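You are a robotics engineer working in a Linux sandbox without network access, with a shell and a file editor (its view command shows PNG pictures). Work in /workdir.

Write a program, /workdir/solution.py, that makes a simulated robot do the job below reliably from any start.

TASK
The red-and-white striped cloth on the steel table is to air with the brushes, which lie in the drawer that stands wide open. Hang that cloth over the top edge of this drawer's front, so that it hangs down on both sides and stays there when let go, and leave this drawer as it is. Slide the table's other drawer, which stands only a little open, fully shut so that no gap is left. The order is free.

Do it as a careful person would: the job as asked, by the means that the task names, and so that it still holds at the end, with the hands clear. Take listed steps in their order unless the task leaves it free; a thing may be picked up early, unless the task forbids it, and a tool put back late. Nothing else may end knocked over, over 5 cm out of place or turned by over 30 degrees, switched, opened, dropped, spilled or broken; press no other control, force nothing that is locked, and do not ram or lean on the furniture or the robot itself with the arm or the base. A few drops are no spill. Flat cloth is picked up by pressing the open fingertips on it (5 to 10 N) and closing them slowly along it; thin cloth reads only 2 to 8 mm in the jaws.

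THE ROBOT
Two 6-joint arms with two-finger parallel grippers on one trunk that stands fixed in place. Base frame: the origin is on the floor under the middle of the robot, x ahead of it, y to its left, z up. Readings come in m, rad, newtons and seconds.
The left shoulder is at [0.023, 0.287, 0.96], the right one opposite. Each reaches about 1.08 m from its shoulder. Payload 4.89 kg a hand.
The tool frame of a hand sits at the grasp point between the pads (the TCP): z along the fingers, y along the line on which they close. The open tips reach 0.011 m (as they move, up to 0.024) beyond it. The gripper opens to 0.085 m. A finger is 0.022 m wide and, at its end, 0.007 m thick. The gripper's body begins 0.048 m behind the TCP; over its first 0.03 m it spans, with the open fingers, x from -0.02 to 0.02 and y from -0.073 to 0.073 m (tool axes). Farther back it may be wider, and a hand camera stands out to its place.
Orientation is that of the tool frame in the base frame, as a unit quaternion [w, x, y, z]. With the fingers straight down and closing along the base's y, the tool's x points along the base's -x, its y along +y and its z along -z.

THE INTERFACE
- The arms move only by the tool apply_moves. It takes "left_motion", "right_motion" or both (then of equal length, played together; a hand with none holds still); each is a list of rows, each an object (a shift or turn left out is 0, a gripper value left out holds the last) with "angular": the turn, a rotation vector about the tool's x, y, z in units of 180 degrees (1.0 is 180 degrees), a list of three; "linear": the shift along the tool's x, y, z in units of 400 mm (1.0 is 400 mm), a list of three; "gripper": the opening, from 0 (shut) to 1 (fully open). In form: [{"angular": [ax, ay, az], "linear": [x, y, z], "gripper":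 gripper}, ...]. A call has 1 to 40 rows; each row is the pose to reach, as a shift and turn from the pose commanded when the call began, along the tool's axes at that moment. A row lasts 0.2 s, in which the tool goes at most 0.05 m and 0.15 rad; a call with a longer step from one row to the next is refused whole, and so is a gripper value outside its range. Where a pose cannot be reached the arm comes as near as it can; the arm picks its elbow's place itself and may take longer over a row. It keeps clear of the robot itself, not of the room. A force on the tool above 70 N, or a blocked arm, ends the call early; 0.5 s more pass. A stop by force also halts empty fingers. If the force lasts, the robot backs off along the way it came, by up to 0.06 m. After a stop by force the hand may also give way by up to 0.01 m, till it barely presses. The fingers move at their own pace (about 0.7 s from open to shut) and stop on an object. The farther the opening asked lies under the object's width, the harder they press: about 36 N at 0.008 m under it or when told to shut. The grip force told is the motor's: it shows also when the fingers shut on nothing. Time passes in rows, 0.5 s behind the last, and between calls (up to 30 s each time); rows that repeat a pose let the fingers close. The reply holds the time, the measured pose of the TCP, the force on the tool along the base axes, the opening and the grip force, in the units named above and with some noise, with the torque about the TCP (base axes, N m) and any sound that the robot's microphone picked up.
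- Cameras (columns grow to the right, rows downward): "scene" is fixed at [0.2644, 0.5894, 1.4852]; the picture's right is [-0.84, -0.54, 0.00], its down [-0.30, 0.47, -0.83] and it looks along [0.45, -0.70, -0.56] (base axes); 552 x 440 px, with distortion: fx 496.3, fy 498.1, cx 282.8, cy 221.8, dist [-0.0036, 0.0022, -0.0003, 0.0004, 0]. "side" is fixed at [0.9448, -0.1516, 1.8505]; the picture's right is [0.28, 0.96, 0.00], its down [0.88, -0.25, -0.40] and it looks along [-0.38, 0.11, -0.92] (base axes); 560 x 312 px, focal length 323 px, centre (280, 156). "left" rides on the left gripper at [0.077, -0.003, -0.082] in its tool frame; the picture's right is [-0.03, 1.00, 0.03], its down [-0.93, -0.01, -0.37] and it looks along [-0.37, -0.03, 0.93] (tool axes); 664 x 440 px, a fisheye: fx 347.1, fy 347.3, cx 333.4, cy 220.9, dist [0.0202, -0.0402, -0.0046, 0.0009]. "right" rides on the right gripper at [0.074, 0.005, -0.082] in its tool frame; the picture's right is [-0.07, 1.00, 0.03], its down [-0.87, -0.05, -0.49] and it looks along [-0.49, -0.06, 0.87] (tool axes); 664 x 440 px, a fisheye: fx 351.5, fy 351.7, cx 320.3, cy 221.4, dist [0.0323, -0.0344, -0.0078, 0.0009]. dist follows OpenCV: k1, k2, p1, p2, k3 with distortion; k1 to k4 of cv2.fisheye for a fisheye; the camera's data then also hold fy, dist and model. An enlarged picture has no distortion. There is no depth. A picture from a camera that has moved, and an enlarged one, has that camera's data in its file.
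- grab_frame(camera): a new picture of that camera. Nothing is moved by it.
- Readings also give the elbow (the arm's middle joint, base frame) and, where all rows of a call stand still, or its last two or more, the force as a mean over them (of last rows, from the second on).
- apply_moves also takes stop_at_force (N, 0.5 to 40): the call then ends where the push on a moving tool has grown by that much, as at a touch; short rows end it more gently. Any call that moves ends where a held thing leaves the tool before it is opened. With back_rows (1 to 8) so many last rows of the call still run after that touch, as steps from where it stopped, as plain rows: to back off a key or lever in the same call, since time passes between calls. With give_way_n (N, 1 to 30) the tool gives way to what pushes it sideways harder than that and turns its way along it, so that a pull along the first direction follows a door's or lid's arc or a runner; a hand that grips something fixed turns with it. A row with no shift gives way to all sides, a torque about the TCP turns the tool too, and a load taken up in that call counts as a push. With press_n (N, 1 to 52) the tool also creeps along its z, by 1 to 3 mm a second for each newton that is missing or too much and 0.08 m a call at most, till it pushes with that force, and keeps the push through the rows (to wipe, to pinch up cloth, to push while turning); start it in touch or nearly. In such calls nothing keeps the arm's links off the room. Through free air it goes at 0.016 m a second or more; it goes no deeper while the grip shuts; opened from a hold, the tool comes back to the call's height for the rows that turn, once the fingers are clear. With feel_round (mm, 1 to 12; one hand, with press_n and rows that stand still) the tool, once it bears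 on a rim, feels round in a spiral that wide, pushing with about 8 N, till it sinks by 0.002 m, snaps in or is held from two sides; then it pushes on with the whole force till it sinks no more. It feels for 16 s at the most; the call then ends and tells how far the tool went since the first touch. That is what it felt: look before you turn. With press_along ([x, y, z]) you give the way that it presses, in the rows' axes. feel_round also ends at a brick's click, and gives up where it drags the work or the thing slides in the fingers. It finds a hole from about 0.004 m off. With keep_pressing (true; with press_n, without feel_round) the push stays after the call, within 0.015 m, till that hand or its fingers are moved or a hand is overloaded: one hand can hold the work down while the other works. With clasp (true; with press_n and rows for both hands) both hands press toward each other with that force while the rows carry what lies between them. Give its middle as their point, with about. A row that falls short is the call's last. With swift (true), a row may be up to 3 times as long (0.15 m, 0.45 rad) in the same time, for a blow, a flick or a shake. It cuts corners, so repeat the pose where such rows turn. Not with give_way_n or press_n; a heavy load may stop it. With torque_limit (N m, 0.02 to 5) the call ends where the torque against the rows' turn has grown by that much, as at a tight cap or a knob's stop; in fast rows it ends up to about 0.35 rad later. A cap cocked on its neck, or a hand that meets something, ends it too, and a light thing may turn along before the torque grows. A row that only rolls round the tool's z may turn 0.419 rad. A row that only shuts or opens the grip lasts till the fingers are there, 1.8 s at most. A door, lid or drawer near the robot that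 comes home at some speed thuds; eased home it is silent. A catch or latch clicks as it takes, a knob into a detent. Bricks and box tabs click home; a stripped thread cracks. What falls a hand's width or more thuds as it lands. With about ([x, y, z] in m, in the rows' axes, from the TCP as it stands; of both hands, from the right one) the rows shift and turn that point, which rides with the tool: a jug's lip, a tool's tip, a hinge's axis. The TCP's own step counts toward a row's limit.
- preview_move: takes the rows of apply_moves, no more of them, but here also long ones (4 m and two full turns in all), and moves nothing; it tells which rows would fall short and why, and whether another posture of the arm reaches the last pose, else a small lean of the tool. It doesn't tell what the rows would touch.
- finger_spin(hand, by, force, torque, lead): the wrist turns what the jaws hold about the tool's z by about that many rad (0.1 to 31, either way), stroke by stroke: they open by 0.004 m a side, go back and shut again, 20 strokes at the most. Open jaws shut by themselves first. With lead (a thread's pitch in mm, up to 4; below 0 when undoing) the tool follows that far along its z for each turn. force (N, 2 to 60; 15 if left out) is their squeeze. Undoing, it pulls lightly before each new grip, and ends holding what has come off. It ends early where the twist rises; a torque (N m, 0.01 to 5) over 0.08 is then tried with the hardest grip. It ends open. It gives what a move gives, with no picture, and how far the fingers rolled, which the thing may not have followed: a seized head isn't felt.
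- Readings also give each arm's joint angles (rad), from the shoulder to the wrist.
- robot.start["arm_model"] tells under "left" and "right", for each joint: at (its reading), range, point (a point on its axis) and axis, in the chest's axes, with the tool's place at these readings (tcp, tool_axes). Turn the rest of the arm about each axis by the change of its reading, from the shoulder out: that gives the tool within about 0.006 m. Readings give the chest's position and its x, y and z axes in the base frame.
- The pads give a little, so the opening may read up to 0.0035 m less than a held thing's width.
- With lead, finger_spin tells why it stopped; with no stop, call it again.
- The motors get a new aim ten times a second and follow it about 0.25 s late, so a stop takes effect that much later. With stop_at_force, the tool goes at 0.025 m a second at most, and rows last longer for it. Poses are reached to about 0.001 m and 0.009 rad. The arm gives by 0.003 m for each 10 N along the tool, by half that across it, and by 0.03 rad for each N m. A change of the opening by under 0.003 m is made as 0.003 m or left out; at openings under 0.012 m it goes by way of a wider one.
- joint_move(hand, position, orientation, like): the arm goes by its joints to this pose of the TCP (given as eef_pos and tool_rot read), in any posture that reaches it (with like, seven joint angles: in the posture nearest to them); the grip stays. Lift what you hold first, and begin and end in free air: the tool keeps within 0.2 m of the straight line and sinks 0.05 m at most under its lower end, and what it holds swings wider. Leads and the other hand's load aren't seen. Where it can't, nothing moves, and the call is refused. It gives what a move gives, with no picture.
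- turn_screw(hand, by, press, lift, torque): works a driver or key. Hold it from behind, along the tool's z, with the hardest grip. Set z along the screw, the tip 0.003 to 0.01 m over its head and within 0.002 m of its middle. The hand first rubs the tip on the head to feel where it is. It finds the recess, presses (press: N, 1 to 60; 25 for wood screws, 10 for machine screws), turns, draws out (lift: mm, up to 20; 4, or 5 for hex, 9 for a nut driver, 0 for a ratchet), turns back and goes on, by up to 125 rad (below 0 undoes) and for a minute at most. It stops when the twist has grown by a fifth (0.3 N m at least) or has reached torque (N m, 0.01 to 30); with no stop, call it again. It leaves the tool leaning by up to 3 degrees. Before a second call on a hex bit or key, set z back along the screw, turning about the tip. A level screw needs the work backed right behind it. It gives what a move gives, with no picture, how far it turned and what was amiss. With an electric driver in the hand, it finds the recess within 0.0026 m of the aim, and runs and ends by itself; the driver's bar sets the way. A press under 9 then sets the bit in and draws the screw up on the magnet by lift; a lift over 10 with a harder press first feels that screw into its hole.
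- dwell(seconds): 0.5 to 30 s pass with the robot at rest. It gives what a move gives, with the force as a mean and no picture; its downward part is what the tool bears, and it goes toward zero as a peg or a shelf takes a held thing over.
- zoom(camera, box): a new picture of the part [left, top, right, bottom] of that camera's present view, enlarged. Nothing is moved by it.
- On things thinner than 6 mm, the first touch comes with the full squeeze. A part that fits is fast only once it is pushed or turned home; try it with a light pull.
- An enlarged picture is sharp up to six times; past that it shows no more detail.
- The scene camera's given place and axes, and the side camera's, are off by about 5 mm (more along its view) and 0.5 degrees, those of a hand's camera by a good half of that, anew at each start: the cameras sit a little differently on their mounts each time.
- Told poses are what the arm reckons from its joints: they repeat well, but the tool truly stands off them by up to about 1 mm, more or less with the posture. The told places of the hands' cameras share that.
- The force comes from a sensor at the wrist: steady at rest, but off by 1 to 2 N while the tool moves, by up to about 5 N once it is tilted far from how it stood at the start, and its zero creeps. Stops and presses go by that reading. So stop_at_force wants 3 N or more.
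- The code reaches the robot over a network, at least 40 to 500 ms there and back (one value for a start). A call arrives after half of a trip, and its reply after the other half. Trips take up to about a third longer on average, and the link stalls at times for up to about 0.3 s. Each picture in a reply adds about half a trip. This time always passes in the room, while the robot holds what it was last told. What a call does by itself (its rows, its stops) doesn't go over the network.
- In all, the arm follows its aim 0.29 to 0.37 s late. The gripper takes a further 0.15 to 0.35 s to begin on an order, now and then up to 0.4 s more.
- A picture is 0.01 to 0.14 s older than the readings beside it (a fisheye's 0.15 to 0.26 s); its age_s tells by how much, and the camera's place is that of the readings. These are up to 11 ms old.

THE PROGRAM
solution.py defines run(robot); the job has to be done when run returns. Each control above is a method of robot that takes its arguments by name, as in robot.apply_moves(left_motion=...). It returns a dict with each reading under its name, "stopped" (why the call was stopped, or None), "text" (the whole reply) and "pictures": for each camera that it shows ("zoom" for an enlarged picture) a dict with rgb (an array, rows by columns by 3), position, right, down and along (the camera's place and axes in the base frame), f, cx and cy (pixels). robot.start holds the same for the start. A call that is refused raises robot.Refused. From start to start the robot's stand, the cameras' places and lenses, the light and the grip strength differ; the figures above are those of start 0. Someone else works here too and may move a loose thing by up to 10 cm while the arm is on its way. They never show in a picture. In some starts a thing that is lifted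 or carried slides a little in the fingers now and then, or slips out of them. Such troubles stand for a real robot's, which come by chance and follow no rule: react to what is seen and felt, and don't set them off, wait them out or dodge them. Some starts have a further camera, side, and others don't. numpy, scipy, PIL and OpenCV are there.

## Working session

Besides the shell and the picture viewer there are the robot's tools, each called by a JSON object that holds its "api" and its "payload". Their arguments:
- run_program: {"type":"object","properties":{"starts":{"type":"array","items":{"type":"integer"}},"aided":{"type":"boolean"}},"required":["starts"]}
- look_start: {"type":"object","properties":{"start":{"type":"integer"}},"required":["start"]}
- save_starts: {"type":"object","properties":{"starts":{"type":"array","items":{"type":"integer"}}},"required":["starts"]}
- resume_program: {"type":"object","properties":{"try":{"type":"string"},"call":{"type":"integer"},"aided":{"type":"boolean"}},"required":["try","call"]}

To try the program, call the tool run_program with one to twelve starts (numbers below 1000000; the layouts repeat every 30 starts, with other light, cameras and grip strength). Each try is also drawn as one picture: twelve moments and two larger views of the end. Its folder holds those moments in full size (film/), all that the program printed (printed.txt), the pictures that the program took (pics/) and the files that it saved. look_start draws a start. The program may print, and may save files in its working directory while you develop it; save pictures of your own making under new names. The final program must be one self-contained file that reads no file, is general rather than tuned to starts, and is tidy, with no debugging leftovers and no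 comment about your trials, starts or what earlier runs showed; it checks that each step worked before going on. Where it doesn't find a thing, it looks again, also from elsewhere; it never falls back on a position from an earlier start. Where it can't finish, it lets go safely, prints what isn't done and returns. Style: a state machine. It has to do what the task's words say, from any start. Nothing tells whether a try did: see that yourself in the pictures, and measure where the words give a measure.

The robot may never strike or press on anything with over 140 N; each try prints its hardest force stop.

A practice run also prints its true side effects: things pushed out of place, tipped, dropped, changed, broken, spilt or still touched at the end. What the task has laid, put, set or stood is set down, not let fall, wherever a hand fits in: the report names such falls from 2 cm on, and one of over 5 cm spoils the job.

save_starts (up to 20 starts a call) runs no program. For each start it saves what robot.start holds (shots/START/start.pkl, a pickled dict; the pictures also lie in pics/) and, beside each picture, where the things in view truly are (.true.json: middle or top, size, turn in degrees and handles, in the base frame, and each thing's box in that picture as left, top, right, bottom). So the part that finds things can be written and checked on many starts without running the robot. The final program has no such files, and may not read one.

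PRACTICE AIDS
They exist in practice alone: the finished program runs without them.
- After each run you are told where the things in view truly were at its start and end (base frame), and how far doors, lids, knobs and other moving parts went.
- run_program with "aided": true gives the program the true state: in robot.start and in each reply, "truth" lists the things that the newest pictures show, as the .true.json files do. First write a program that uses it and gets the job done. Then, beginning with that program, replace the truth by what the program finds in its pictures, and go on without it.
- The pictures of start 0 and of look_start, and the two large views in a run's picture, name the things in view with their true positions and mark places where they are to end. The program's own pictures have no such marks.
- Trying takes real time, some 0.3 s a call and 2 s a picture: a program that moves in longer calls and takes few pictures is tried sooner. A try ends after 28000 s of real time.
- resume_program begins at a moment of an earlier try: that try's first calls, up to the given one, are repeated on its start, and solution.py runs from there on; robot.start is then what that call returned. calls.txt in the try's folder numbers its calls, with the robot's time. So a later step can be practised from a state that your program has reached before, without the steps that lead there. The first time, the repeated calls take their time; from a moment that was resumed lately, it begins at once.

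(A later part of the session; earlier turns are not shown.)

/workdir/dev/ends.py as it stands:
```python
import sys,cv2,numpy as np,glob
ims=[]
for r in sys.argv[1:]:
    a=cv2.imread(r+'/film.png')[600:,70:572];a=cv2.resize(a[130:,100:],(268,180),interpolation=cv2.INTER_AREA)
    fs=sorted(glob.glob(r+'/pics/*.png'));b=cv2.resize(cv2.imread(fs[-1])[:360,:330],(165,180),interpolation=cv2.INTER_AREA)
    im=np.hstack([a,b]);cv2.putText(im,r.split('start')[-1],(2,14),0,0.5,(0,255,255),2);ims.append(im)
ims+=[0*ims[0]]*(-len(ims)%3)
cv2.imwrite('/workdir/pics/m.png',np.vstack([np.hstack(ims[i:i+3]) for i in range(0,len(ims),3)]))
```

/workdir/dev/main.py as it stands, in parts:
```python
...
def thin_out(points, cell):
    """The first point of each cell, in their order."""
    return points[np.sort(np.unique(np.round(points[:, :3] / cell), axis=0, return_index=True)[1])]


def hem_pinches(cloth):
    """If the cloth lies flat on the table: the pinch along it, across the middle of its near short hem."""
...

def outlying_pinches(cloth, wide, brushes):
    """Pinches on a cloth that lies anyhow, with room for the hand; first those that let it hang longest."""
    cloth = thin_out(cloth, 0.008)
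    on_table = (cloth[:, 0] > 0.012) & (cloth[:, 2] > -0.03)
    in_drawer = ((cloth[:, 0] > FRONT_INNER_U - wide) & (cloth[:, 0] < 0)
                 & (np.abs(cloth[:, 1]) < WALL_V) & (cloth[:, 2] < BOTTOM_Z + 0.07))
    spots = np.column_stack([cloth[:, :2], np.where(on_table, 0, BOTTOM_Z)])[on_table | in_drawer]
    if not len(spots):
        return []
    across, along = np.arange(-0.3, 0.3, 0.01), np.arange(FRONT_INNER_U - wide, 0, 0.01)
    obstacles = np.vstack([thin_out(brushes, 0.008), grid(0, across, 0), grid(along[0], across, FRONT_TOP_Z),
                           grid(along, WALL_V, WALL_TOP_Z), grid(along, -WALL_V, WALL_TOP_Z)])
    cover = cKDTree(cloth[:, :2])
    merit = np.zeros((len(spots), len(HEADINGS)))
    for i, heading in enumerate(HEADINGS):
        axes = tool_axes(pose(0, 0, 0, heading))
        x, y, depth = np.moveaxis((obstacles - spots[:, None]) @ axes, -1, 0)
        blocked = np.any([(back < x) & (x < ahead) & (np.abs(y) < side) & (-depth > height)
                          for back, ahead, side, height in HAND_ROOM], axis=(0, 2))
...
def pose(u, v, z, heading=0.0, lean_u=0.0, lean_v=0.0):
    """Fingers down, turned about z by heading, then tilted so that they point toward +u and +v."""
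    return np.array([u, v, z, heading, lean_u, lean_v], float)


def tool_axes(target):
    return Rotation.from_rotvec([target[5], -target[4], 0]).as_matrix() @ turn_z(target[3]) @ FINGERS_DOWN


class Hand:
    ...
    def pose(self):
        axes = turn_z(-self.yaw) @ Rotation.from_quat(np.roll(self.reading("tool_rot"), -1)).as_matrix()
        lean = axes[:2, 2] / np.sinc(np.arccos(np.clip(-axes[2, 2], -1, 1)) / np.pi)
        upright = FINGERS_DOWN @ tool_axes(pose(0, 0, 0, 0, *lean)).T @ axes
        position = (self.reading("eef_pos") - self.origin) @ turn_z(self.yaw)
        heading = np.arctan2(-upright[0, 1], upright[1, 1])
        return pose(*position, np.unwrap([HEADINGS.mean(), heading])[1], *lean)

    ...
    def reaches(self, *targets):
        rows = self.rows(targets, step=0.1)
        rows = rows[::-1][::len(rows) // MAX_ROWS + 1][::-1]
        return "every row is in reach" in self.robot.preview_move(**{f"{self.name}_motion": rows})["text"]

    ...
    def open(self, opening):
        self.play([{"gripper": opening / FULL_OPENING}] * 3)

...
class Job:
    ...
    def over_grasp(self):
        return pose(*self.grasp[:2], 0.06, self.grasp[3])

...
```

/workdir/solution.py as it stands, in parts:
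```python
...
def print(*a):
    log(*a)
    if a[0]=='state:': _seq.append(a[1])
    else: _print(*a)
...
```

```bash
cd /workdir && cat dev/main.py | sed -n 421,1100p
```

```text
        rows = rows[::-1][::len(rows) // MAX_ROWS + 1][::-1]
        return "every row is in reach" in self.robot.preview_move(**{f"{self.name}_motion": rows})["text"]

    def rise(self, z):
        target = self.pose
        if target[2] < z - 0.005:
            target[2] = z
            self.move(target, step=0.03)

    def open(self, opening):
        self.play([{"gripper": opening / FULL_OPENING}] * 3)

    def wait(self, seconds):
        self.reply = self.robot.dwell(seconds=seconds)

    def holds(self):
        return 0.001 < self.reading("opening") < 0.022

    def picture(self):
        return self.robot.grab_frame(camera=self.name)["pictures"][self.name]

    def look(self, target=None):
        if target is not None:
            self.move(target, opening=FULL_OPENING)
        return View(self.picture(), self.origin, self.yaw)


# ---------------------------------------------------------------- the job

class Job:
    """The state machine. Each state does one step, checks it and returns the next state."""

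    def __init__(self, robot):
        self.robot = robot
        self.left, self.right = Hand(robot, "left"), Hand(robot, "right")
        self.pictures = list(robot.start["pictures"].values())
        self.visits = Counter()
        self.undone = {"drawer": "the other drawer is not shut", "cloth": "the cloth is not hung"}
        self.table = self.keep_off = self.edge = self.cloth = self.home = self.grasp = self.length = None

    def run(self):
        state = self.find_table
        while state:
            self.visits[state.__name__] += 1
            print("state:", state.__name__)
            try:
                state = state()
            except (GiveUp, self.robot.Refused) as trouble:
                print("stopped:", trouble)
                state = None if self.visits["withdraw"] else self.withdraw
        print("not done: " + "; ".join(self.undone.values()) if self.undone else "done")

    def adopt(self, fit):
        self.table = fit
        for hand in (self.left, self.right):
            hand.origin, hand.yaw = fit.origin, fit.yaw

    def over_edge(self, u, z):
        """Pose that puts the shut fingertips at this offset from the top edge of the front."""
        return pose(*(self.edge + [u, 0, z + SHUT_TIP]), ALONG_U)

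    def over_grasp(self):
        return pose(*self.grasp[:2], 0.06, self.grasp[3])

    def watching(self, u):
        """Pose from which the right hand looks down on the edge from the side, this far inside it."""
        return pose(self.edge[0] + u, self.edge[1] - 0.2, 0.12, np.pi / 2, lean_v=0.55)

    def find_table(self):
        fit = search_table(self.pictures)
        if fit.score > 1.2:
            self.adopt(fit)
            return self.survey
        shifts = [pose(0, 0, 0.08, lean_u=-0.3), pose(-0.05, 0.12, 0, 0.4, 0.3), pose(0, -0.24, 0, -0.8)]
        if self.visits["find_table"] > len(shifts):
            raise GiveUp("the table with its two drawers was not found")
        self.pictures = [self.robot.grab_frame(camera="scene")["pictures"]["scene"]]
        for hand in (self.left, self.right):
            hand.move(hand.pose + shifts[self.visits["find_table"] - 1])
            self.pictures.append(hand.picture())
        return self.find_table

    def survey(self):
        rough = self.table
        stands = [(self.right, pose(-0.17, OTHER_DRAWER_V + 0.05, 0.13, lean_u=0.1)),
                  (self.left, pose(-rough.wide, 0.08, 0.17)),
                  (self.left, pose(0.0, -0.06, 0.16)),
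                  (self.left, pose(0.06 - rough.wide / 2, 0, 0.17, lean_u=-0.25))]
        pictures = [hand.look(stand).picture for hand, stand in stands]
        fit = refine_table(pictures + [p for p in self.pictures if p.get("model") == "fisheye"], rough)
        if fit.score < 1.2 or np.linalg.norm(fit.origin - rough.origin) > 0.07:
            if self.visits["survey"] > 2:
                raise GiveUp("the table could not be measured")
            self.pictures = pictures
            return self.find_table
        self.adopt(fit)
        self.keep_off = find_brushes(View(pictures[-1], fit.origin, fit.yaw), fit.wide)
        u = (FRONT_OUTER_U + FRONT_INNER_U) / 2 - fit.wide
        near = self.keep_off[self.keep_off[:, 0] < u + 0.12]
        v = min((-0.085, 0.085), key=lambda v: np.sum(np.abs(near[:, 1] - v) < 0.07) // 100)
        self.edge = np.array([u, v, FRONT_TOP_Z])
        return self.shut_drawer

    def shut_drawer(self):
        """Push beside the handle with shut fingers, slowly at the end, till the drawer bears on its stop."""
        def before_front(gap, z=HANDLE_Z):
            return pose(FRONT_OUTER_U - SHUT_TIP - gap, OTHER_DRAWER_V + 0.13, z, lean_u=0.9)

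        hand, ajar = self.right, self.table.ajar
        if hand.move(before_front(ajar + 0.07, -0.03), before_front(ajar + 0.02), opening=0):
            hand.touch(before_front(0.02), 0.005, 40)
            for force in (12, 25, 40):
                if hand.touch(before_front(-0.025), 0.0008, force) and hand.pose[0] > before_front(0.012)[0]:
                    del self.undone["drawer"]
                    break
        hand.move(before_front(ajar + 0.02), before_front(ajar + 0.07, 0.1))
        if "drawer" in self.undone and self.visits["shut_drawer"] < 2:
            return self.shut_drawer
        hand.move(self.watching(0), opening=FULL_OPENING)
        return self.find_cloth

    def find_cloth(self):
        """Look at the table and into the drawer; a part of the cloth has to do only if no view shows it whole."""
        if self.visits["find_cloth"] > 8:
            raise GiveUp("the cloth could not be picked up and hung")
        hand = self.left
        hand.rise(0.06)
        stands = [pose(0, 0, 0.2, lean_u=0.25), pose(0.06 - self.table.wide / 2, 0, 0.17, lean_u=-0.25),
                  pose(-0.03, 0.25, 0.25, lean_u=0.2), pose(-0.06, -0.15, 0.25, lean_u=0.2, lean_v=-0.3)]
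        for whole_only, stand in product((True, False), stands):
            first = hand.look(stand)
            rgb, seen = first.plan()
            mask = cloth_mask(rgb, 21)
            if mask.sum() < 1000 or whole_only and not seen[ndimage.maximum_filter(mask, 9)].all():
                continue
            others = [hand.look(stand + shift) for shift in (pose(-0.06, 0.04, 0), pose(-0.03, -0.06, 0))]
            self.cloth = thin_out(cloth_points([first] + others), 0.003)
            if len(self.cloth) > 300:
                if self.home is None:
                    self.home = np.median(self.cloth, axis=0)
                return self.approach
        raise GiveUp("the cloth is neither on the table nor in the drawer")

    def approach(self):
        """Go above the best pinch within reach, and see that the cloth still lies there."""
        hand = self.left
        for self.grasp in hem_pinches(self.cloth) or outlying_pinches(self.cloth, self.table.wide, self.keep_off):
            if hand.reaches(self.over_grasp(), self.grasp + pose(0, 0, 0.015)):
                break
        else:
            if np.percentile(self.cloth[:, 0], 2) > 0.04:
                return self.draw_near
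            raise GiveUp("the cloth lies where the hand cannot pinch it")
        if not hand.move(self.over_grasp(), opening=PINCH_OPENING):
            return self.find_cloth
        view = hand.look()
        around = self.cloth[np.linalg.norm(self.cloth[:, :2] - self.grasp[:2], axis=1) < 0.07]
        there = ndimage.map_coordinates(cloth_mask(view.plan()[0], 45), view.plan_pixels(around), order=0)
        return self.pinch if there.mean() > 0.65 else self.find_cloth

    def draw_near(self):
        """Slide a cloth that is out of the upright hand's reach toward the table's edge."""
        hand = self.left
        nearest = np.percentile(self.cloth[:, 0], 2)
        u, v, _ = self.cloth[self.cloth[:, 0] < nearest + 0.05].mean(0)
        if (hand.move(pose(u, v, 0.06, lean_u=0.55), opening=PINCH_OPENING)
                and hand.touch(pose(u, v, -0.005, lean_u=0.55), 0.003, 4)):
            hand.move(hand.pose - pose(nearest - 0.025, 0, 0), step=0.006, press_n=5,
                      press_along=(-tool_axes(hand.pose)[2]).tolist())
        return self.find_cloth

    def pinch(self):
        """Press the open fingertips on the cloth where it lies on its support, and close them slowly."""
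        hand = self.left
        if (not hand.touch(self.grasp + pose(0, 0, 0.038), 0.005, 6)
                and hand.touch(self.grasp - pose(0, 0, 0.005), 0.003, 4)):
            closing = [{"gripper": float(x)} for x in np.linspace(PINCH_OPENING / FULL_OPENING, 0, 15)]
            hand.play([{}] * 3 + closing + [{}] * 3, press_n=7)
            if hand.holds():
                return self.lift
            hand.open(PINCH_OPENING)
        self.keep_off = np.vstack([self.keep_off, self.grasp[:3] + [0, 0, 0.01]])
        return self.find_cloth

    def lift(self):
        """Carry the cloth over the drawer, and measure from the side how far it hangs down."""
        hand = self.left
        self.right.move(self.watching(0) + pose(0, -0.14, -0.04, lean_v=0.6))
        clear = pose(min(self.grasp[0], -0.06), self.grasp[1], 0.21, self.grasp[3])
        arrived = hand.move(self.over_grasp(), clear, self.over_edge(0.07, 0.28), step=0.02)
        if not hand.holds():
            return self.find_cloth
        if not arrived:
            raise GiveUp("the cloth could not be carried to the drawer")
        drops = np.arange(0, 0.36, 0.002)
        below = hand.pose[:3] + grid(np.arange(-0.14, 0.14, 0.002), 0, -SHUT_TIP - drops)
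        self.length = drops[cloth_mask(self.right.look().sample(below)[0], 15).any(0)].max(initial=0.1)
        self.visits["drape"] = 0
        return self.drape if self.length > 0.17 else self.lay_back

    def drape(self):
        """Lower the cloth's tail into the drawer and lead its held end round the edge to the outside.

        The arc narrows so that the cloth stays slack. The hand holds on till the tail is seen to hang inside.
        """
        hand = self.left
        self.right.move(self.watching(0))
        outside = 0.066 + 0.25 * max(self.length - 0.22, 0)
        arc = [self.over_edge(-radius * np.sin(angle), radius * np.cos(angle))
               for radius, angle in np.linspace((outside + 0.033, 0), (outside, np.radians(110)), 8)]
        if hand.move(arc[0] + pose(0.05, 0, 0.03), *arc, step=0.015):
            hand.wait(1.5)
            if flap_drop(self.right.look(), self.right.look(self.watching(0.17)), self.edge, 1) > 0.04:
                return self.release
        if hand.holds():
            hand.move(arc[2], self.over_edge(0, 0.2), self.over_edge(0.07, self.length + 0.06), step=0.02)
        if not hand.holds():
            return self.release
        return self.drape if self.visits["drape"] < 3 else self.lay_back

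    def lay_back(self):
        """Lay the cloth back on the table with its free end nearest, for a better hold."""
        hand = self.left
        way = [pose(u, self.home[1], z, ALONG_U, lean_u=0.6) for u, z in
               ((-0.05, self.length + 0.07), (0.08, self.length + 0.05), (0.08, self.length - 0.01), (0.18, 0.05))]
        if not hand.move(*way, step=0.02) and hand.holds():
            raise GiveUp("the cloth could not be laid back")
        hand.open(0.04)
        hand.move(hand.pose + pose(-0.05, 0, 0.08))
        return self.find_cloth

    def release(self):
        hand = self.left
        hand.open(0.026)
        hand.move(hand.pose + pose(-0.01, 0, 0.05), self.over_edge(-0.08, 0.14), step=0.03)
        return self.check_hang

    def check_hang(self):
        outer, above, inner = (self.left.look(self.over_edge(u, 0.12) - pose(0, 0.02, 0))
                               for u in (-0.12, 0.0, 0.17))
        if min(flap_drop(above, outer, self.edge, -1), flap_drop(above, inner, self.edge, 1)) < 0.03:
            return self.find_cloth
        del self.undone["cloth"]
        return self.withdraw

    def withdraw(self):
        """Take the hands clear; a cloth that is still held is set down in the drawer first."""
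        if self.edge is not None:
            if self.left.holds():
                if self.left.move(self.over_edge(0.09, 0.2), step=0.02):
                    self.left.touch(self.over_edge(0.09, -0.08), 0.005, 5)
                self.left.open(0.04)
            self.left.rise(0.06)
            self.right.rise(0.06)
        return None


def run(robot):
    Job(robot).run()
```

```bash
cd /workdir && ls runs | tail -12 && python dev/ends.py runs/018_* && awk 'length>120' dev/main.py | wc -l && python -m pyflakes dev/main.py 2>&1 | head
```

```text
017_start52
017_start53
017_start54
017_start55
018_start1
018_start10
018_start3
018_start4
018_start5
018_start6
018_start7
018_start9
0
python3.13: No module named pyflakes
```

View /workdir/pics/m.png

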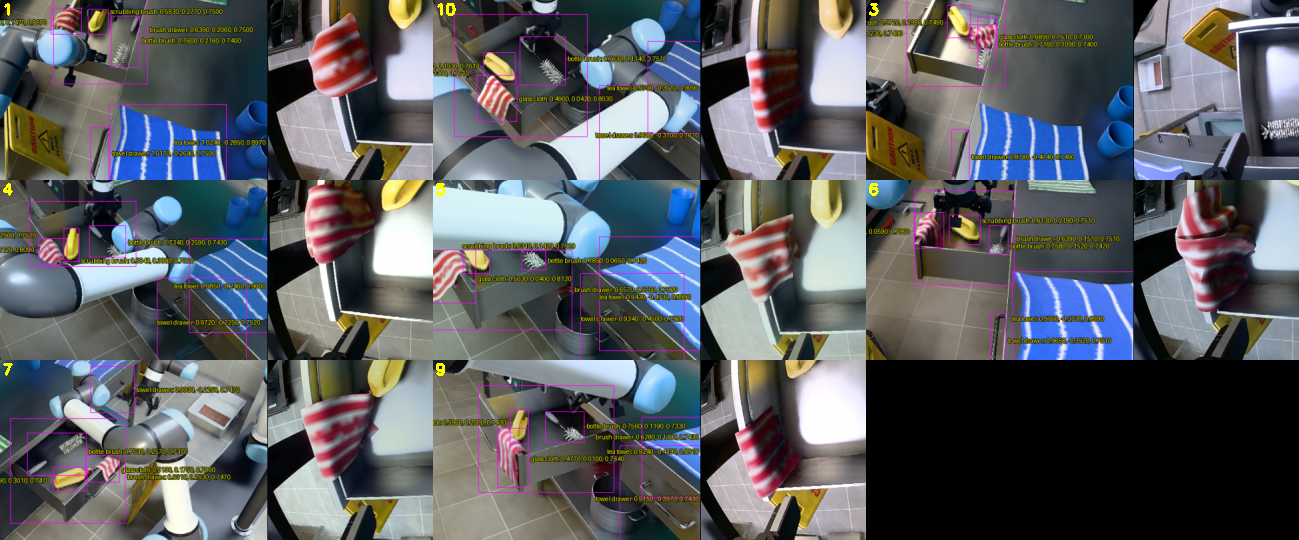

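```bash
cd /workdir && cp dev/main.py dev/main_v3.py && python - <<'EOF'
p='dev/main.py'
s=open(p).read()
def rep(a,b,n=1):
    global s
    assert s.count(a)==n,(a,s.count(a))
    s=s.replace(a,b)
rep('''    def over_grasp(self):
        return pose(*self.grasp[:2], 0.06, self.grasp[3])

''','')
rep('''def tool_axes(target):''','''def hovering(grasp):
    """The pose straight above a grasp, clear of the table."""
    return pose(*grasp[:2], 0.06, grasp[3])


def tool_axes(target):''')
rep('''        for self.grasp in hem_pinches(self.cloth) or outlying_pinches(self.cloth, self.table.wide, self.keep_off):
            if hand.reaches(self.over_grasp(), self.grasp + pose(0, 0, 0.015)):
                break
        else:
''','''        pinches = hem_pinches(self.cloth) or outlying_pinches(self.cloth, self.table.wide, self.keep_off)
        self.grasp = next((p for p in pinches if hand.reaches(hovering(p), p + pose(0, 0, 0.015))), None)
        if self.grasp is None:
''')
rep('self.over_grasp()','hovering(self.grasp)',2)
rep('def outlying_pinches(cloth, wide, brushes):','def outlying_pinches(cloth, wide, keep_off):')
rep('thin_out(brushes, 0.008)','thin_out(keep_off, 0.008)')
open(p,'w').write(s)
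EOF
python - <<'EOF'
import ast,re
s=open('/workdir/dev/main.py').read()
t=ast.parse(s)
names=[n.id for n in ast.walk(t) if isinstance(n,ast.Name) and isinstance(n.ctx,ast.Load)]+[n.attr for n in ast.walk(t) if isinstance(n,ast.Attribute)]
defs=[]
for n in ast.walk(t):
    if isinstance(n,(ast.FunctionDef,ast.ClassDef)): defs.append(n.name)
    if isinstance(n,(ast.Import,ast.ImportFrom)): defs+= [a.asname or a.name for a in n.names]
    if isinstance(n,ast.Name) and isinstance(n.ctx,ast.Store): defs.append(n.id)
print('unused:',sorted({d for d in defs if d not in names}))
EOF
cp dev/main.py solution.py && grep -n "open(\|pickle\|truth\|imwrite" solution.py; wc -l solution.py
```

```text
unused: ['_', '__init__', 'layer']
435:    def open(self, opening):
602:            hand.open(PINCH_OPENING)
649:        hand.open(0.04)
655:        hand.open(0.026)
673:                self.left.open(0.04)
680 solution.py
```

{"api": "run_program", "payload": {"starts": [100,101,102,103,104,105,106,107,108,109,110,111]}}

```text
start 100: the program ran to its end; ended at 104 s after 42 calls; force stops 0; side effects: none; picture: runs/019_start100/film.png
truly, at the start (base frame, m): towel drawer middle [0.868, -0.37, 0.761], slid to 0.1 (shut 0.0, open 0.336); glass cloth middle [0.969, 0.133, 0.909], its own corners [[0.841, 0.209, 0.909], [0.841, 0.203, 0.91], [1.1, 0.178, 0.91], [1.102, 0.181, 0.909]], 56% lying open; tea towel middle [0.979, -0.391, 0.909], its own corners [[0.808, -0.236, 0.909], [0.825, -0.541, 0.909], [1.133, -0.536, 0.909], [1.116, -0.231, 0.909]], 100% lying open
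truly, at the end (base frame, m): towel drawer middle [0.968, -0.37, 0.761], slid to -0.0 (shut 0.0, open 0.336); glass cloth middle [0.529, 0.052, 0.805], its own corners [[0.474, 0.112, 0.763], [0.467, 0.108, 0.761], [0.554, 0.119, 0.745], [0.556, 0.108, 0.731]], 20% lying open; brush drawer middle [0.676, 0.13, 0.761], slid to 0.2924 (shut 0.0, open 0.336); scrubbing brush middle [0.643, 0.193, 0.761], turned -90.0 degrees; bottle brush middle [0.803, 0.13, 0.751], turned -90.0 degrees; tea towel middle [0.979, -0.391, 0.909], its own corners [[0.808, -0.236, 0.909], [0.825, -0.541, 0.909], [1.133, -0.536, 0.909], [1.116, -0.231, 0.909]], 100% lying open; glass cloth middle [0.978, 0.363, 0.909], its own corners [[0.841, 0.421, 0.909], [0.842, 0.414, 0.91], [1.102, 0.426, 0.91], [1.104, 0.429, 0.909]], 56% lying open
truly, parts that move: towel drawer slides from 0 (shut) to 336 (open) mm: 100 at the start, -0 to 100 on the way, -0 at the end; brush drawer slides from 0 (shut) to 336 (open) mm: 292.4 at the start, 292.4 to 292.4 on the way, 292.4 at the end
state: find_table
state: survey
state: shut_drawer
state: find_cloth
state: approach
state: pinch
state: lift
state: drape
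state: release
state: check_hang
state: withdraw
done

start 101: the program ran to its end; ended at 96 s after 43 calls; force stops 0; side effects: none; picture: runs/019_start101/film.png
truly, at the start (base frame, m): towel drawer middle [0.849, -0.402, 0.744], slid to 0.1 (shut 0.0, open 0.336); glass cloth middle [0.979, 0.094, 0.892], its own corners [[0.857, 0.177, 0.891], [0.857, 0.171, 0.893], [1.114, 0.131, 0.893], [1.115, 0.134, 0.891]], 56% lying open; scrubbing brush middle [0.61, 0.172, 0.744], turned -68.0 degrees; brush drawer middle [0.649, 0.111, 0.744], slid to 0.33 (shut 0.0, open 0.336)
truly, at the end (base frame, m): towel drawer middle [0.949, -0.408, 0.744], slid to -0.0 (shut 0.0, open 0.336); glass cloth middle [0.493, 0.041, 0.79], its own corners [[0.443, 0.093, 0.727], [0.443, 0.076, 0.71], [0.529, 0.122, 0.76], [0.524, 0.088, 0.734]], 22% lying open; brush drawer middle [0.649, 0.111, 0.744], slid to 0.33 (shut 0.0, open 0.336); bottle brush middle [0.767, 0.104, 0.734], turned -85.0 degrees; scrubbing brush middle [0.61, 0.172, 0.744], turned -68.0 degrees; tea towel middle [0.959, -0.43, 0.891], its own corners [[0.797, -0.265, 0.891], [0.795, -0.57, 0.891], [1.103, -0.583, 0.891], [1.105, -0.278, 0.891]], 100% lying open
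truly, parts that move: towel drawer slides from 0 (shut) to 336 (open) mm: 100 at the start, -0 to 100 on the way, -0 at the end; brush drawer slides from 0 (shut) to 336 (open) mm: 330 at the start, 330 to 330 on the way, 330 at the end
state: find_table
state: survey
state: shut_drawer
state: find_cloth
state: approach
state: pinch
state: lift
state: drape
state: release
state: check_hang
state: withdraw
done

start 102: the program ran to its end; ended at 94 s after 43 calls; force stops 0; side effects: none; picture: runs/019_start102/film.png
truly, at the start (base frame, m): towel drawer middle [0.848, -0.356, 0.758], slid to 0.1 (shut 0.0, open 0.336); glass cloth middle [0.987, 0.138, 0.906], its own corners [[0.866, 0.223, 0.906], [0.866, 0.217, 0.907], [1.122, 0.173, 0.907], [1.124, 0.175, 0.906]], 56% lying open; brush drawer middle [0.657, 0.16, 0.758], slid to 0.33 (shut 0.0, open 0.336); scrubbing brush middle [0.624, 0.231, 0.758], turned -90.0 degrees; bottle brush middle [0.779, 0.151, 0.748], turned -93.0 degrees
truly, at the end (base frame, m): towel drawer middle [0.948, -0.364, 0.758], slid to -0.0 (shut 0.0, open 0.336); glass cloth middle [0.504, 0.104, 0.805], its own corners [[0.449, 0.152, 0.747], [0.446, 0.147, 0.745], [0.536, 0.184, 0.765], [0.535, 0.176, 0.751]], 21% lying open; brush drawer middle [0.657, 0.16, 0.758], slid to 0.33 (shut 0.0, open 0.336); bottle brush middle [0.779, 0.151, 0.748], turned -93.0 degrees; scrubbing brush middle [0.624, 0.231, 0.758], turned -90.0 degrees; tea towel middle [0.958, -0.386, 0.905], its own corners [[0.799, -0.218, 0.906], [0.792, -0.524, 0.906], [1.099, -0.542, 0.906], [1.106, -0.237, 0.906]], 100% lying open
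truly, parts that move: towel drawer slides from 0 (shut) to 336 (open) mm: 100 at the start, -0 to 100 on the way, -0 at the end; brush drawer slides from 0 (shut) to 336 (open) mm: 330 at the start, 330 to 330 on the way, 330 at the end
state: find_table
state: survey
state: shut_drawer
state: find_cloth
state: approach
state: pinch
state: lift
state: drape
state: release
state: check_hang
state: withdraw
done

start 103: the program ran to its end; ended at 96 s after 43 calls; force stops 0; side effects: none; picture: runs/019_start103/film.png
truly, at the start (base frame, m): towel drawer middle [0.819, -0.369, 0.743], slid to 0.1 (shut 0.0, open 0.336); glass cloth middle [0.953, 0.126, 0.892], its own corners [[0.831, 0.211, 0.891], [0.831, 0.204, 0.893], [1.088, 0.162, 0.893], [1.09, 0.165, 0.891]], 56% lying open; brush drawer middle [0.623, 0.146, 0.743], slid to 0.33 (shut 0.0, open 0.336); scrubbing brush middle [0.591, 0.223, 0.743], turned -59.0 degrees; tea towel middle [0.928, -0.398, 0.891], its own corners [[0.768, -0.231, 0.891], [0.763, -0.537, 0.891], [1.071, -0.552, 0.891], [1.075, -0.247, 0.891]], 100% lying open; bottle brush middle [0.754, 0.139, 0.734], turned -94.0 degrees
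truly, at the end (base frame, m): towel drawer middle [0.918, -0.375, 0.743], slid to 0.0 (shut 0.0, open 0.336); glass cloth middle [0.464, 0.08, 0.787], its own corners [[0.419, 0.149, 0.725], [0.414, 0.147, 0.728], [0.501, 0.136, 0.741], [0.499, 0.135, 0.735]], 20% lying open; brush drawer middle [0.623, 0.146, 0.743], slid to 0.33 (shut 0.0, open 0.336); bottle brush middle [0.754, 0.139, 0.734], turned -94.0 degrees; scrubbing brush middle [0.591, 0.223, 0.743], turned -59.0 degrees; tea towel middle [0.928, -0.398, 0.891], its own corners [[0.768, -0.231, 0.891], [0.763, -0.537, 0.891], [1.071, -0.552, 0.891], [1.075, -0.247, 0.891]], 100% lying open
truly, parts that move: towel drawer slides from 0 (shut) to 336 (open) mm: 100 at the start, -0 to 100 on the way, 0 at the end; brush drawer slides from 0 (shut) to 336 (open) mm: 330 at the start, 330 to 330 on the way, 330 at the end
state: find_table
state: survey
state: shut_drawer
state: find_cloth
state: approach
state: pinch
state: lift
state: drape
state: release
state: check_hang
state: withdraw
done

start 104: the program ran to its end; ended at 103 s after 42 calls; force stops 0; side effects: none; picture: runs/019_start104/film.png
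truly, at the start (base frame, m): towel drawer middle [0.835, -0.321, 0.744], slid to 0.1 (shut 0.0, open 0.336); glass cloth middle [0.929, 0.183, 0.893], its own corners [[0.801, 0.257, 0.892], [0.801, 0.251, 0.894], [1.06, 0.23, 0.894], [1.062, 0.233, 0.892]], 56% lying open; scrubbing brush middle [0.581, 0.239, 0.744], turned -89.0 degrees; brush drawer middle [0.614, 0.176, 0.744], slid to 0.3147 (shut 0.0, open 0.336); bottle brush middle [0.742, 0.178, 0.735], turned -89.0 degrees; tea towel middle [0.947, -0.341, 0.892], its own corners [[0.773, -0.188, 0.892], [0.794, -0.493, 0.892], [1.102, -0.483, 0.892], [1.081, -0.179, 0.892]], 100% lying open; glass cloth middle [0.935, 0.413, 0.893], its own corners [[0.798, 0.469, 0.892], [0.799, 0.463, 0.894], [1.059, 0.478, 0.894], [1.06, 0.481, 0.892]], 56% lying open
truly, at the end (base frame, m): towel drawer middle [0.935, -0.319, 0.744], slid to -0.0 (shut 0.0, open 0.336); glass cloth middle [0.467, 0.088, 0.786], its own corners [[0.407, 0.152, 0.747], [0.406, 0.15, 0.753], [0.492, 0.142, 0.714], [0.491, 0.146, 0.714]], 18% lying open; brush drawer middle [0.614, 0.176, 0.744], slid to 0.3147 (shut 0.0, open 0.336); scrubbing brush middle [0.581, 0.239, 0.744], turned -89.0 degrees; bottle brush middle [0.742, 0.178, 0.735], turned -89.0 degrees; tea towel middle [0.947, -0.341, 0.892], its own corners [[0.773, -0.188, 0.892], [0.794, -0.493, 0.892], [1.102, -0.483, 0.892], [1.081, -0.179, 0.892]], 100% lying open
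truly, parts that move: towel drawer slides from 0 (shut) to 336 (open) mm: 100 at the start, -0 to 100 on the way, -0 at the end; brush drawer slides from 0 (shut) to 336 (open) mm: 314.7 at the start, 314.7 to 314.7 on the way, 314.7 at the end
state: find_table
state: survey
state: shut_drawer
state: find_cloth
state: approach
state: pinch
state: lift
state: drape
state: release
state: check_hang
state: withdraw
done

start 105: the program ran to its end; ended at 101 s after 42 calls; force stops 0; side effects: none; picture: runs/019_start105/film.png
truly, at the start (base frame, m): towel drawer middle [0.908, -0.291, 0.754], slid to 0.1 (shut 0.0, open 0.336); glass cloth middle [0.966, 0.219, 0.903], its own corners [[0.833, 0.284, 0.902], [0.834, 0.278, 0.904], [1.094, 0.275, 0.904], [1.095, 0.278, 0.902]], 56% lying open; brush drawer middle [0.637, 0.188, 0.754], slid to 0.33 (shut 0.0, open 0.336); scrubbing brush middle [0.589, 0.238, 0.754], turned -114.0 degrees
truly, at the end (base frame, m): towel drawer middle [1.008, -0.282, 0.754], slid to -0.0 (shut 0.0, open 0.336); glass cloth middle [0.501, 0.087, 0.801], its own corners [[0.438, 0.122, 0.764], [0.436, 0.145, 0.75], [0.518, 0.138, 0.751], [0.521, 0.123, 0.723]], 25% lying open; brush drawer middle [0.637, 0.188, 0.754], slid to 0.33 (shut 0.0, open 0.336); scrubbing brush middle [0.589, 0.238, 0.754], turned -114.0 degrees; bottle brush middle [0.765, 0.206, 0.745], turned -87.0 degrees; tea towel middle [1.021, -0.303, 0.902], its own corners [[0.837, -0.162, 0.902], [0.879, -0.465, 0.902], [1.185, -0.434, 0.902], [1.143, -0.132, 0.902]], 100% lying open
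truly, parts that move: towel drawer slides from 0 (shut) to 336 (open) mm: 100 at the start, -0 to 100 on the way, -0 at the end; brush drawer slides from 0 (shut) to 336 (open) mm: 330 at the start, 330 to 330 on the way, 330 at the end
state: find_table
state: survey
state: shut_drawer
state: find_cloth
state: approach
state: pinch
state: lift
state: drape
state: release
state: check_hang
state: withdraw
done

start 106: the program ran to its end; ended at 95 s after 42 calls; force stops 0; side effects: none; picture: runs/019_start106/film.png
truly, at the start (base frame, m): towel drawer middle [0.865, -0.339, 0.743], slid to 0.1 (shut 0.0, open 0.336); glass cloth middle [0.97, 0.163, 0.892], its own corners [[0.844, 0.24, 0.891], [0.844, 0.234, 0.893], [1.103, 0.207, 0.893], [1.104, 0.21, 0.891]], 56% lying open; scrubbing brush middle [0.61, 0.215, 0.743], turned -44.0 degrees; brush drawer middle [0.64, 0.163, 0.743], slid to 0.33 (shut 0.0, open 0.336); tea towel middle [0.976, -0.362, 0.891], its own corners [[0.807, -0.205, 0.891], [0.82, -0.51, 0.891], [1.128, -0.507, 0.891], [1.114, -0.202, 0.891]], 100% lying open
truly, at the end (base frame, m): towel drawer middle [0.965, -0.34, 0.743], slid to 0.0 (shut 0.0, open 0.336); glass cloth middle [0.491, 0.078, 0.786], its own corners [[0.439, 0.143, 0.745], [0.432, 0.141, 0.752], [0.516, 0.131, 0.713], [0.515, 0.135, 0.713]], 19% lying open; brush drawer middle [0.64, 0.163, 0.743], slid to 0.33 (shut 0.0, open 0.336); scrubbing brush middle [0.61, 0.215, 0.743], turned -44.0 degrees; bottle brush middle [0.765, 0.167, 0.734], turned -93.0 degrees; tea towel middle [0.976, -0.362, 0.891], its own corners [[0.807, -0.205, 0.891], [0.82, -0.51, 0.891], [1.128, -0.507, 0.891], [1.114, -0.202, 0.891]], 100%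 lying open
truly, parts that move: towel drawer slides from 0 (shut) to 336 (open) mm: 100 at the start, -0 to 100 on the way, 0 at the end; brush drawer slides from 0 (shut) to 336 (open) mm: 330 at the start, 330 to 330 on the way, 330 at the end
state: find_table
state: survey
state: shut_drawer
state: find_cloth
state: approach
state: pinch
state: lift
state: drape
state: release
state: check_hang
state: withdraw
done

start 107: the program ran to its end; ended at 98 s after 43 calls; force stops 0; side effects: none; picture: runs/019_start107/film.png
truly, at the start (base frame, m): towel drawer middle [0.873, -0.301, 0.75], slid to 0.1 (shut 0.0, open 0.336); glass cloth middle [0.983, 0.2, 0.898], its own corners [[0.857, 0.278, 0.898], [0.857, 0.272, 0.899], [1.116, 0.242, 0.899], [1.117, 0.245, 0.898]], 56% lying open; brush drawer middle [0.652, 0.203, 0.75], slid to 0.33 (shut 0.0, open 0.336); scrubbing brush middle [0.631, 0.267, 0.75], turned -100.0 degrees
truly, at the end (base frame, m): towel drawer middle [0.973, -0.303, 0.75], slid to 0.0 (shut 0.0, open 0.336); glass cloth middle [0.503, 0.129, 0.796], its own corners [[0.453, 0.179, 0.752], [0.437, 0.166, 0.741], [0.527, 0.207, 0.744], [0.531, 0.169, 0.718]], 23% lying open; brush drawer middle [0.652, 0.203, 0.75], slid to 0.33 (shut 0.0, open 0.336); scrubbing brush middle [0.631, 0.267, 0.75], turned -100.0 degrees; bottle brush middle [0.783, 0.192, 0.74], turned -98.0 degrees; tea towel middle [0.983, -0.325, 0.897], its own corners [[0.815, -0.166, 0.898], [0.826, -0.472, 0.898], [1.134, -0.472, 0.898], [1.123, -0.167, 0.898]], 100% lying open
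truly, parts that move: towel drawer slides from 0 (shut) to 336 (open) mm: 100 at the start, -0 to 100 on the way, 0 at the end; brush drawer slides from 0 (shut) to 336 (open) mm: 330 at the start, 330 to 330 on the way, 330 at the end
state: find_table
state: survey
state: shut_drawer
state: find_cloth
state: approach
state: pinch
state: lift
state: drape
state: release
state: check_hang
state: withdraw
done

start 108: the program ran to its end; ended at 100 s after 43 calls; force stops 0; side effects: none; picture: runs/019_start108/film.png
truly, at the start (base frame, m): towel drawer middle [0.831, -0.278, 0.76], slid to 0.1 (shut 0.0, open 0.336); glass cloth middle [0.898, 0.23, 0.909], its own corners [[0.766, 0.298, 0.908], [0.767, 0.292, 0.91], [1.026, 0.284, 0.91], [1.028, 0.287, 0.908]], 56% lying open; brush drawer middle [0.568, 0.206, 0.76], slid to 0.33 (shut 0.0, open 0.336); tea towel middle [0.943, -0.292, 0.908], its own corners [[0.762, -0.149, 0.908], [0.799, -0.452, 0.908], [1.105, -0.426, 0.908], [1.069, -0.123, 0.908]], 100% lying open; scrubbing brush middle [0.527, 0.265, 0.76], turned -66.0 degrees
truly, at the end (base frame, m): towel drawer middle [0.931, -0.271, 0.76], slid to -0.0 (shut 0.0, open 0.336); glass cloth middle [0.427, 0.11, 0.811], its own corners [[0.372, 0.158, 0.787], [0.361, 0.165, 0.749], [0.451, 0.188, 0.748], [0.451, 0.081, 0.743]], 22% lying open; brush drawer middle [0.568, 0.206, 0.76], slid to 0.33 (shut 0.0, open 0.336); scrubbing brush middle [0.527, 0.265, 0.76], turned -66.0 degrees; bottle brush middle [0.696, 0.218, 0.75], turned -88.0 degrees; tea towel middle [0.943, -0.292, 0.908], its own corners [[0.762, -0.149, 0.908], [0.799, -0.452, 0.908], [1.105, -0.426, 0.908], [1.069, -0.123, 0.908]],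 100% lying open
truly, parts that move: towel drawer slides from 0 (shut) to 336 (open) mm: 100 at the start, -0 to 100 on the way, -0 at the end; brush drawer slides from 0 (shut) to 336 (open) mm: 330 at the start, 330 to 330 on the way, 330 at the end
state: find_table
state: survey
state: shut_drawer
state: find_cloth
state: approach
state: pinch
state: lift
state: drape
state: release
state: check_hang
state: withdraw
done

start 109: the program ran to its end; ended at 92 s after 42 calls; force stops 0; side effects: none; picture: runs/019_start109/film.png
truly, at the start (base frame, m): towel drawer middle [0.852, -0.246, 0.747], slid to 0.1 (shut 0.0, open 0.336); glass cloth middle [0.919, 0.263, 0.896], its own corners [[0.786, 0.33, 0.895], [0.787, 0.324, 0.897], [1.047, 0.317, 0.897], [1.049, 0.32, 0.895]], 56% lying open; brush drawer middle [0.636, 0.241, 0.747], slid to 0.2831 (shut 0.0, open 0.336); scrubbing brush middle [0.599, 0.302, 0.747], turned -86.0 degrees; tea towel middle [0.964, -0.26, 0.895], its own corners [[0.783, -0.116, 0.895], [0.82, -0.42, 0.895], [1.126, -0.394, 0.895], [1.09, -0.091, 0.895]], 100% lying open
truly, at the end (base frame, m): towel drawer middle [0.951, -0.239, 0.747], slid to 0.0 (shut 0.0, open 0.336); glass cloth middle [0.494, 0.156, 0.796], its own corners [[0.43, 0.198, 0.761], [0.434, 0.187, 0.732], [0.513, 0.252, 0.756], [0.514, 0.19, 0.713]], 25% lying open; brush drawer middle [0.636, 0.241, 0.747], slid to 0.2831 (shut 0.0, open 0.336); scrubbing brush middle [0.599, 0.302, 0.747], turned -86.0 degrees; bottle brush middle [0.763, 0.25, 0.737], turned -86.0 degrees; tea towel middle [0.964, -0.26, 0.895], its own corners [[0.783, -0.116, 0.895], [0.82, -0.42, 0.895], [1.126, -0.394, 0.895], [1.09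, -0.091, 0.895]], 100% lying open; glass cloth middle [0.913, 0.493, 0.896], its own corners [[0.772, 0.541, 0.895], [0.774, 0.535, 0.897], [1.033, 0.564, 0.897], [1.034, 0.567, 0.895]], 56% lying open
truly, parts that move: towel drawer slides from 0 (shut) to 336 (open) mm: 100 at the start, -0 to 100 on the way, 0 at the end; brush drawer slides from 0 (shut) to 336 (open) mm: 283.1 at the start, 283.1 to 283.1 on the way, 283.1 at the end
state: find_table
state: survey
state: shut_drawer
state: find_cloth
state: approach
state: pinch
state: lift
state: drape
state: release
state: check_hang
state: withdraw
done

start 110: the program ran to its end; ended at 128 s after 54 calls; force stops 0; side effects: none; picture: runs/019_start110/film.png
truly, at the start (base frame, m): towel drawer middle [0.832, -0.453, 0.76], slid to 0.1 (shut 0.0, open 0.336); glass cloth middle [0.986, 0.036, 0.909], its own corners [[0.867, 0.125, 0.908], [0.867, 0.119, 0.91], [1.121, 0.067, 0.91], [1.123, 0.07, 0.908]], 56% lying open; brush drawer middle [0.669, 0.067, 0.76], slid to 0.3177 (shut 0.0, open 0.336); scrubbing brush middle [0.643, 0.134, 0.76], turned -96.0 degrees
truly, at the end (base frame, m): towel drawer middle [0.932, -0.464, 0.76], slid to -0.0 (shut 0.0, open 0.336); glass cloth middle [0.513, -0.01, 0.809], its own corners [[0.463, 0.063, 0.764], [0.452, 0.067, 0.77], [0.553, 0.028, 0.734], [0.541, 0.015, 0.731]], 22% lying open; brush drawer middle [0.669, 0.067, 0.76], slid to 0.3177 (shut 0.0, open 0.336); scrubbing brush middle [0.643, 0.134, 0.76], turned -96.0 degrees; bottle brush middle [0.796, 0.054, 0.751], turned -96.0 degrees; tea towel middle [0.94, -0.486, 0.908], its own corners [[0.787, -0.314, 0.908], [0.771, -0.619, 0.908], [1.077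, -0.646, 0.908], [1.093, -0.341, 0.908]], 100% lying open
truly, parts that move: towel drawer slides from 0 (shut) to 336 (open) mm: 100 at the start, -0 to 100 on the way, -0 at the end; brush drawer slides from 0 (shut) to 336 (open) mm: 317.7 at the start, 317.7 to 317.7 on the way, 317.7 at the end
state: find_table
state: survey
state: shut_drawer
state: find_cloth
state: approach
state: draw_near
state: find_cloth
state: approach
state: pinch
state: lift
state: drape
state: release
state: check_hang
state: withdraw
done

start 111: the program ran to its end; ended at 101 s after 43 calls; force stops 0; side effects: none; picture: runs/019_start111/film.png
truly, at the start (base frame, m): towel drawer middle [0.895, -0.295, 0.754], slid to 0.1 (shut 0.0, open 0.336); glass cloth middle [0.963, 0.214, 0.903], its own corners [[0.83, 0.281, 0.902], [0.831, 0.275, 0.904], [1.091, 0.268, 0.904], [1.093, 0.27, 0.902]], 56% lying open
truly, at the end (base frame, m): towel drawer middle [0.995, -0.288, 0.754], slid to -0.0 (shut 0.0, open 0.336); glass cloth middle [0.522, 0.086, 0.796], its own corners [[0.459, 0.143, 0.758], [0.449, 0.143, 0.767], [0.544, 0.141, 0.724], [0.542, 0.145, 0.724]], 18% lying open; brush drawer middle [0.663, 0.191, 0.754], slid to 0.2997 (shut 0.0, open 0.336); scrubbing brush middle [0.627, 0.252, 0.754], turned -86.0 degrees; bottle brush middle [0.791, 0.2, 0.745], turned -86.0 degrees; tea towel middle [1.007, -0.309, 0.902], its own corners [[0.826, -0.165, 0.902], [0.863, -0.468, 0.902], [1.17, -0.443, 0.902], [1.133, -0.14, 0.902]], 100% lying open
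truly, parts that move: towel drawer slides from 0 (shut) to 336 (open) mm: 100 at the start, -0 to 100 on the way, -0 at the end; brush drawer slides from 0 (shut) to 336 (open) mm: 299.7 at the start, 299.7 to 299.7 on the way, 299.7 at the end
state: find_table
state: survey
state: shut_drawer
state: find_cloth
state: approach
state: pinch
state: lift
state: drape
state: release
state: check_hang
state: withdraw
done
```

```bash
cd /workdir && cat dev/ends.py && python dev/ends.py runs/019_* && ls runs/019_start100 runs/019_start100/film runs/019_start100/pics
```

```text
import sys,cv2,numpy as np,glob
ims=[]
for r in sys.argv[1:]:
    a=cv2.imread(r+'/film.png')[600:,70:572];a=cv2.resize(a[130:,100:],(268,180),interpolation=cv2.INTER_AREA)
    fs=sorted(glob.glob(r+'/pics/*.png'));b=cv2.resize(cv2.imread(fs[-1])[:360,:330],(165,180),interpolation=cv2.INTER_AREA)
    im=np.hstack([a,b]);cv2.putText(im,r.split('start')[-1],(2,14),0,0.5,(0,255,255),2);ims.append(im)
ims+=[0*ims[0]]*(-len(ims)%3)
cv2.imwrite('/workdir/pics/m.png',np.vstack([np.hstack(ims[i:i+3]) for i in range(0,len(ims),3)]))
runs/019_start100:
calls.txt
film
film.png
pics
printed.txt
solution.py

runs/019_start100/film:
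00_0s.png
01_6s.png
02_19s.png
03_25s.png
04_39s.png
05_46s.png
06_57s.png
07_69s.png
08_86s.png
09_91s.png
10_103s.png
11_104s.png

runs/019_start100/pics:
000_left.json
000_left.png
000_right.json
000_right.png
000_scene.json
000_scene.png
000_side.json
000_side.png
002_right.json
002_right.png
005_left.json
005_left.png
007_left.json
007_left.png
010_left.json
010_left.png
021_left.json
021_left.png
023_left.json
023_left.png
026_left.json
026_left.png
030_left.json
030_left.png
039_right.json
039_right.png
044_right.json
044_right.png
046_right.json
046_right.png
052_left.json
052_left.png
054_left.json
054_left.png
056_left.json
056_left.png
```

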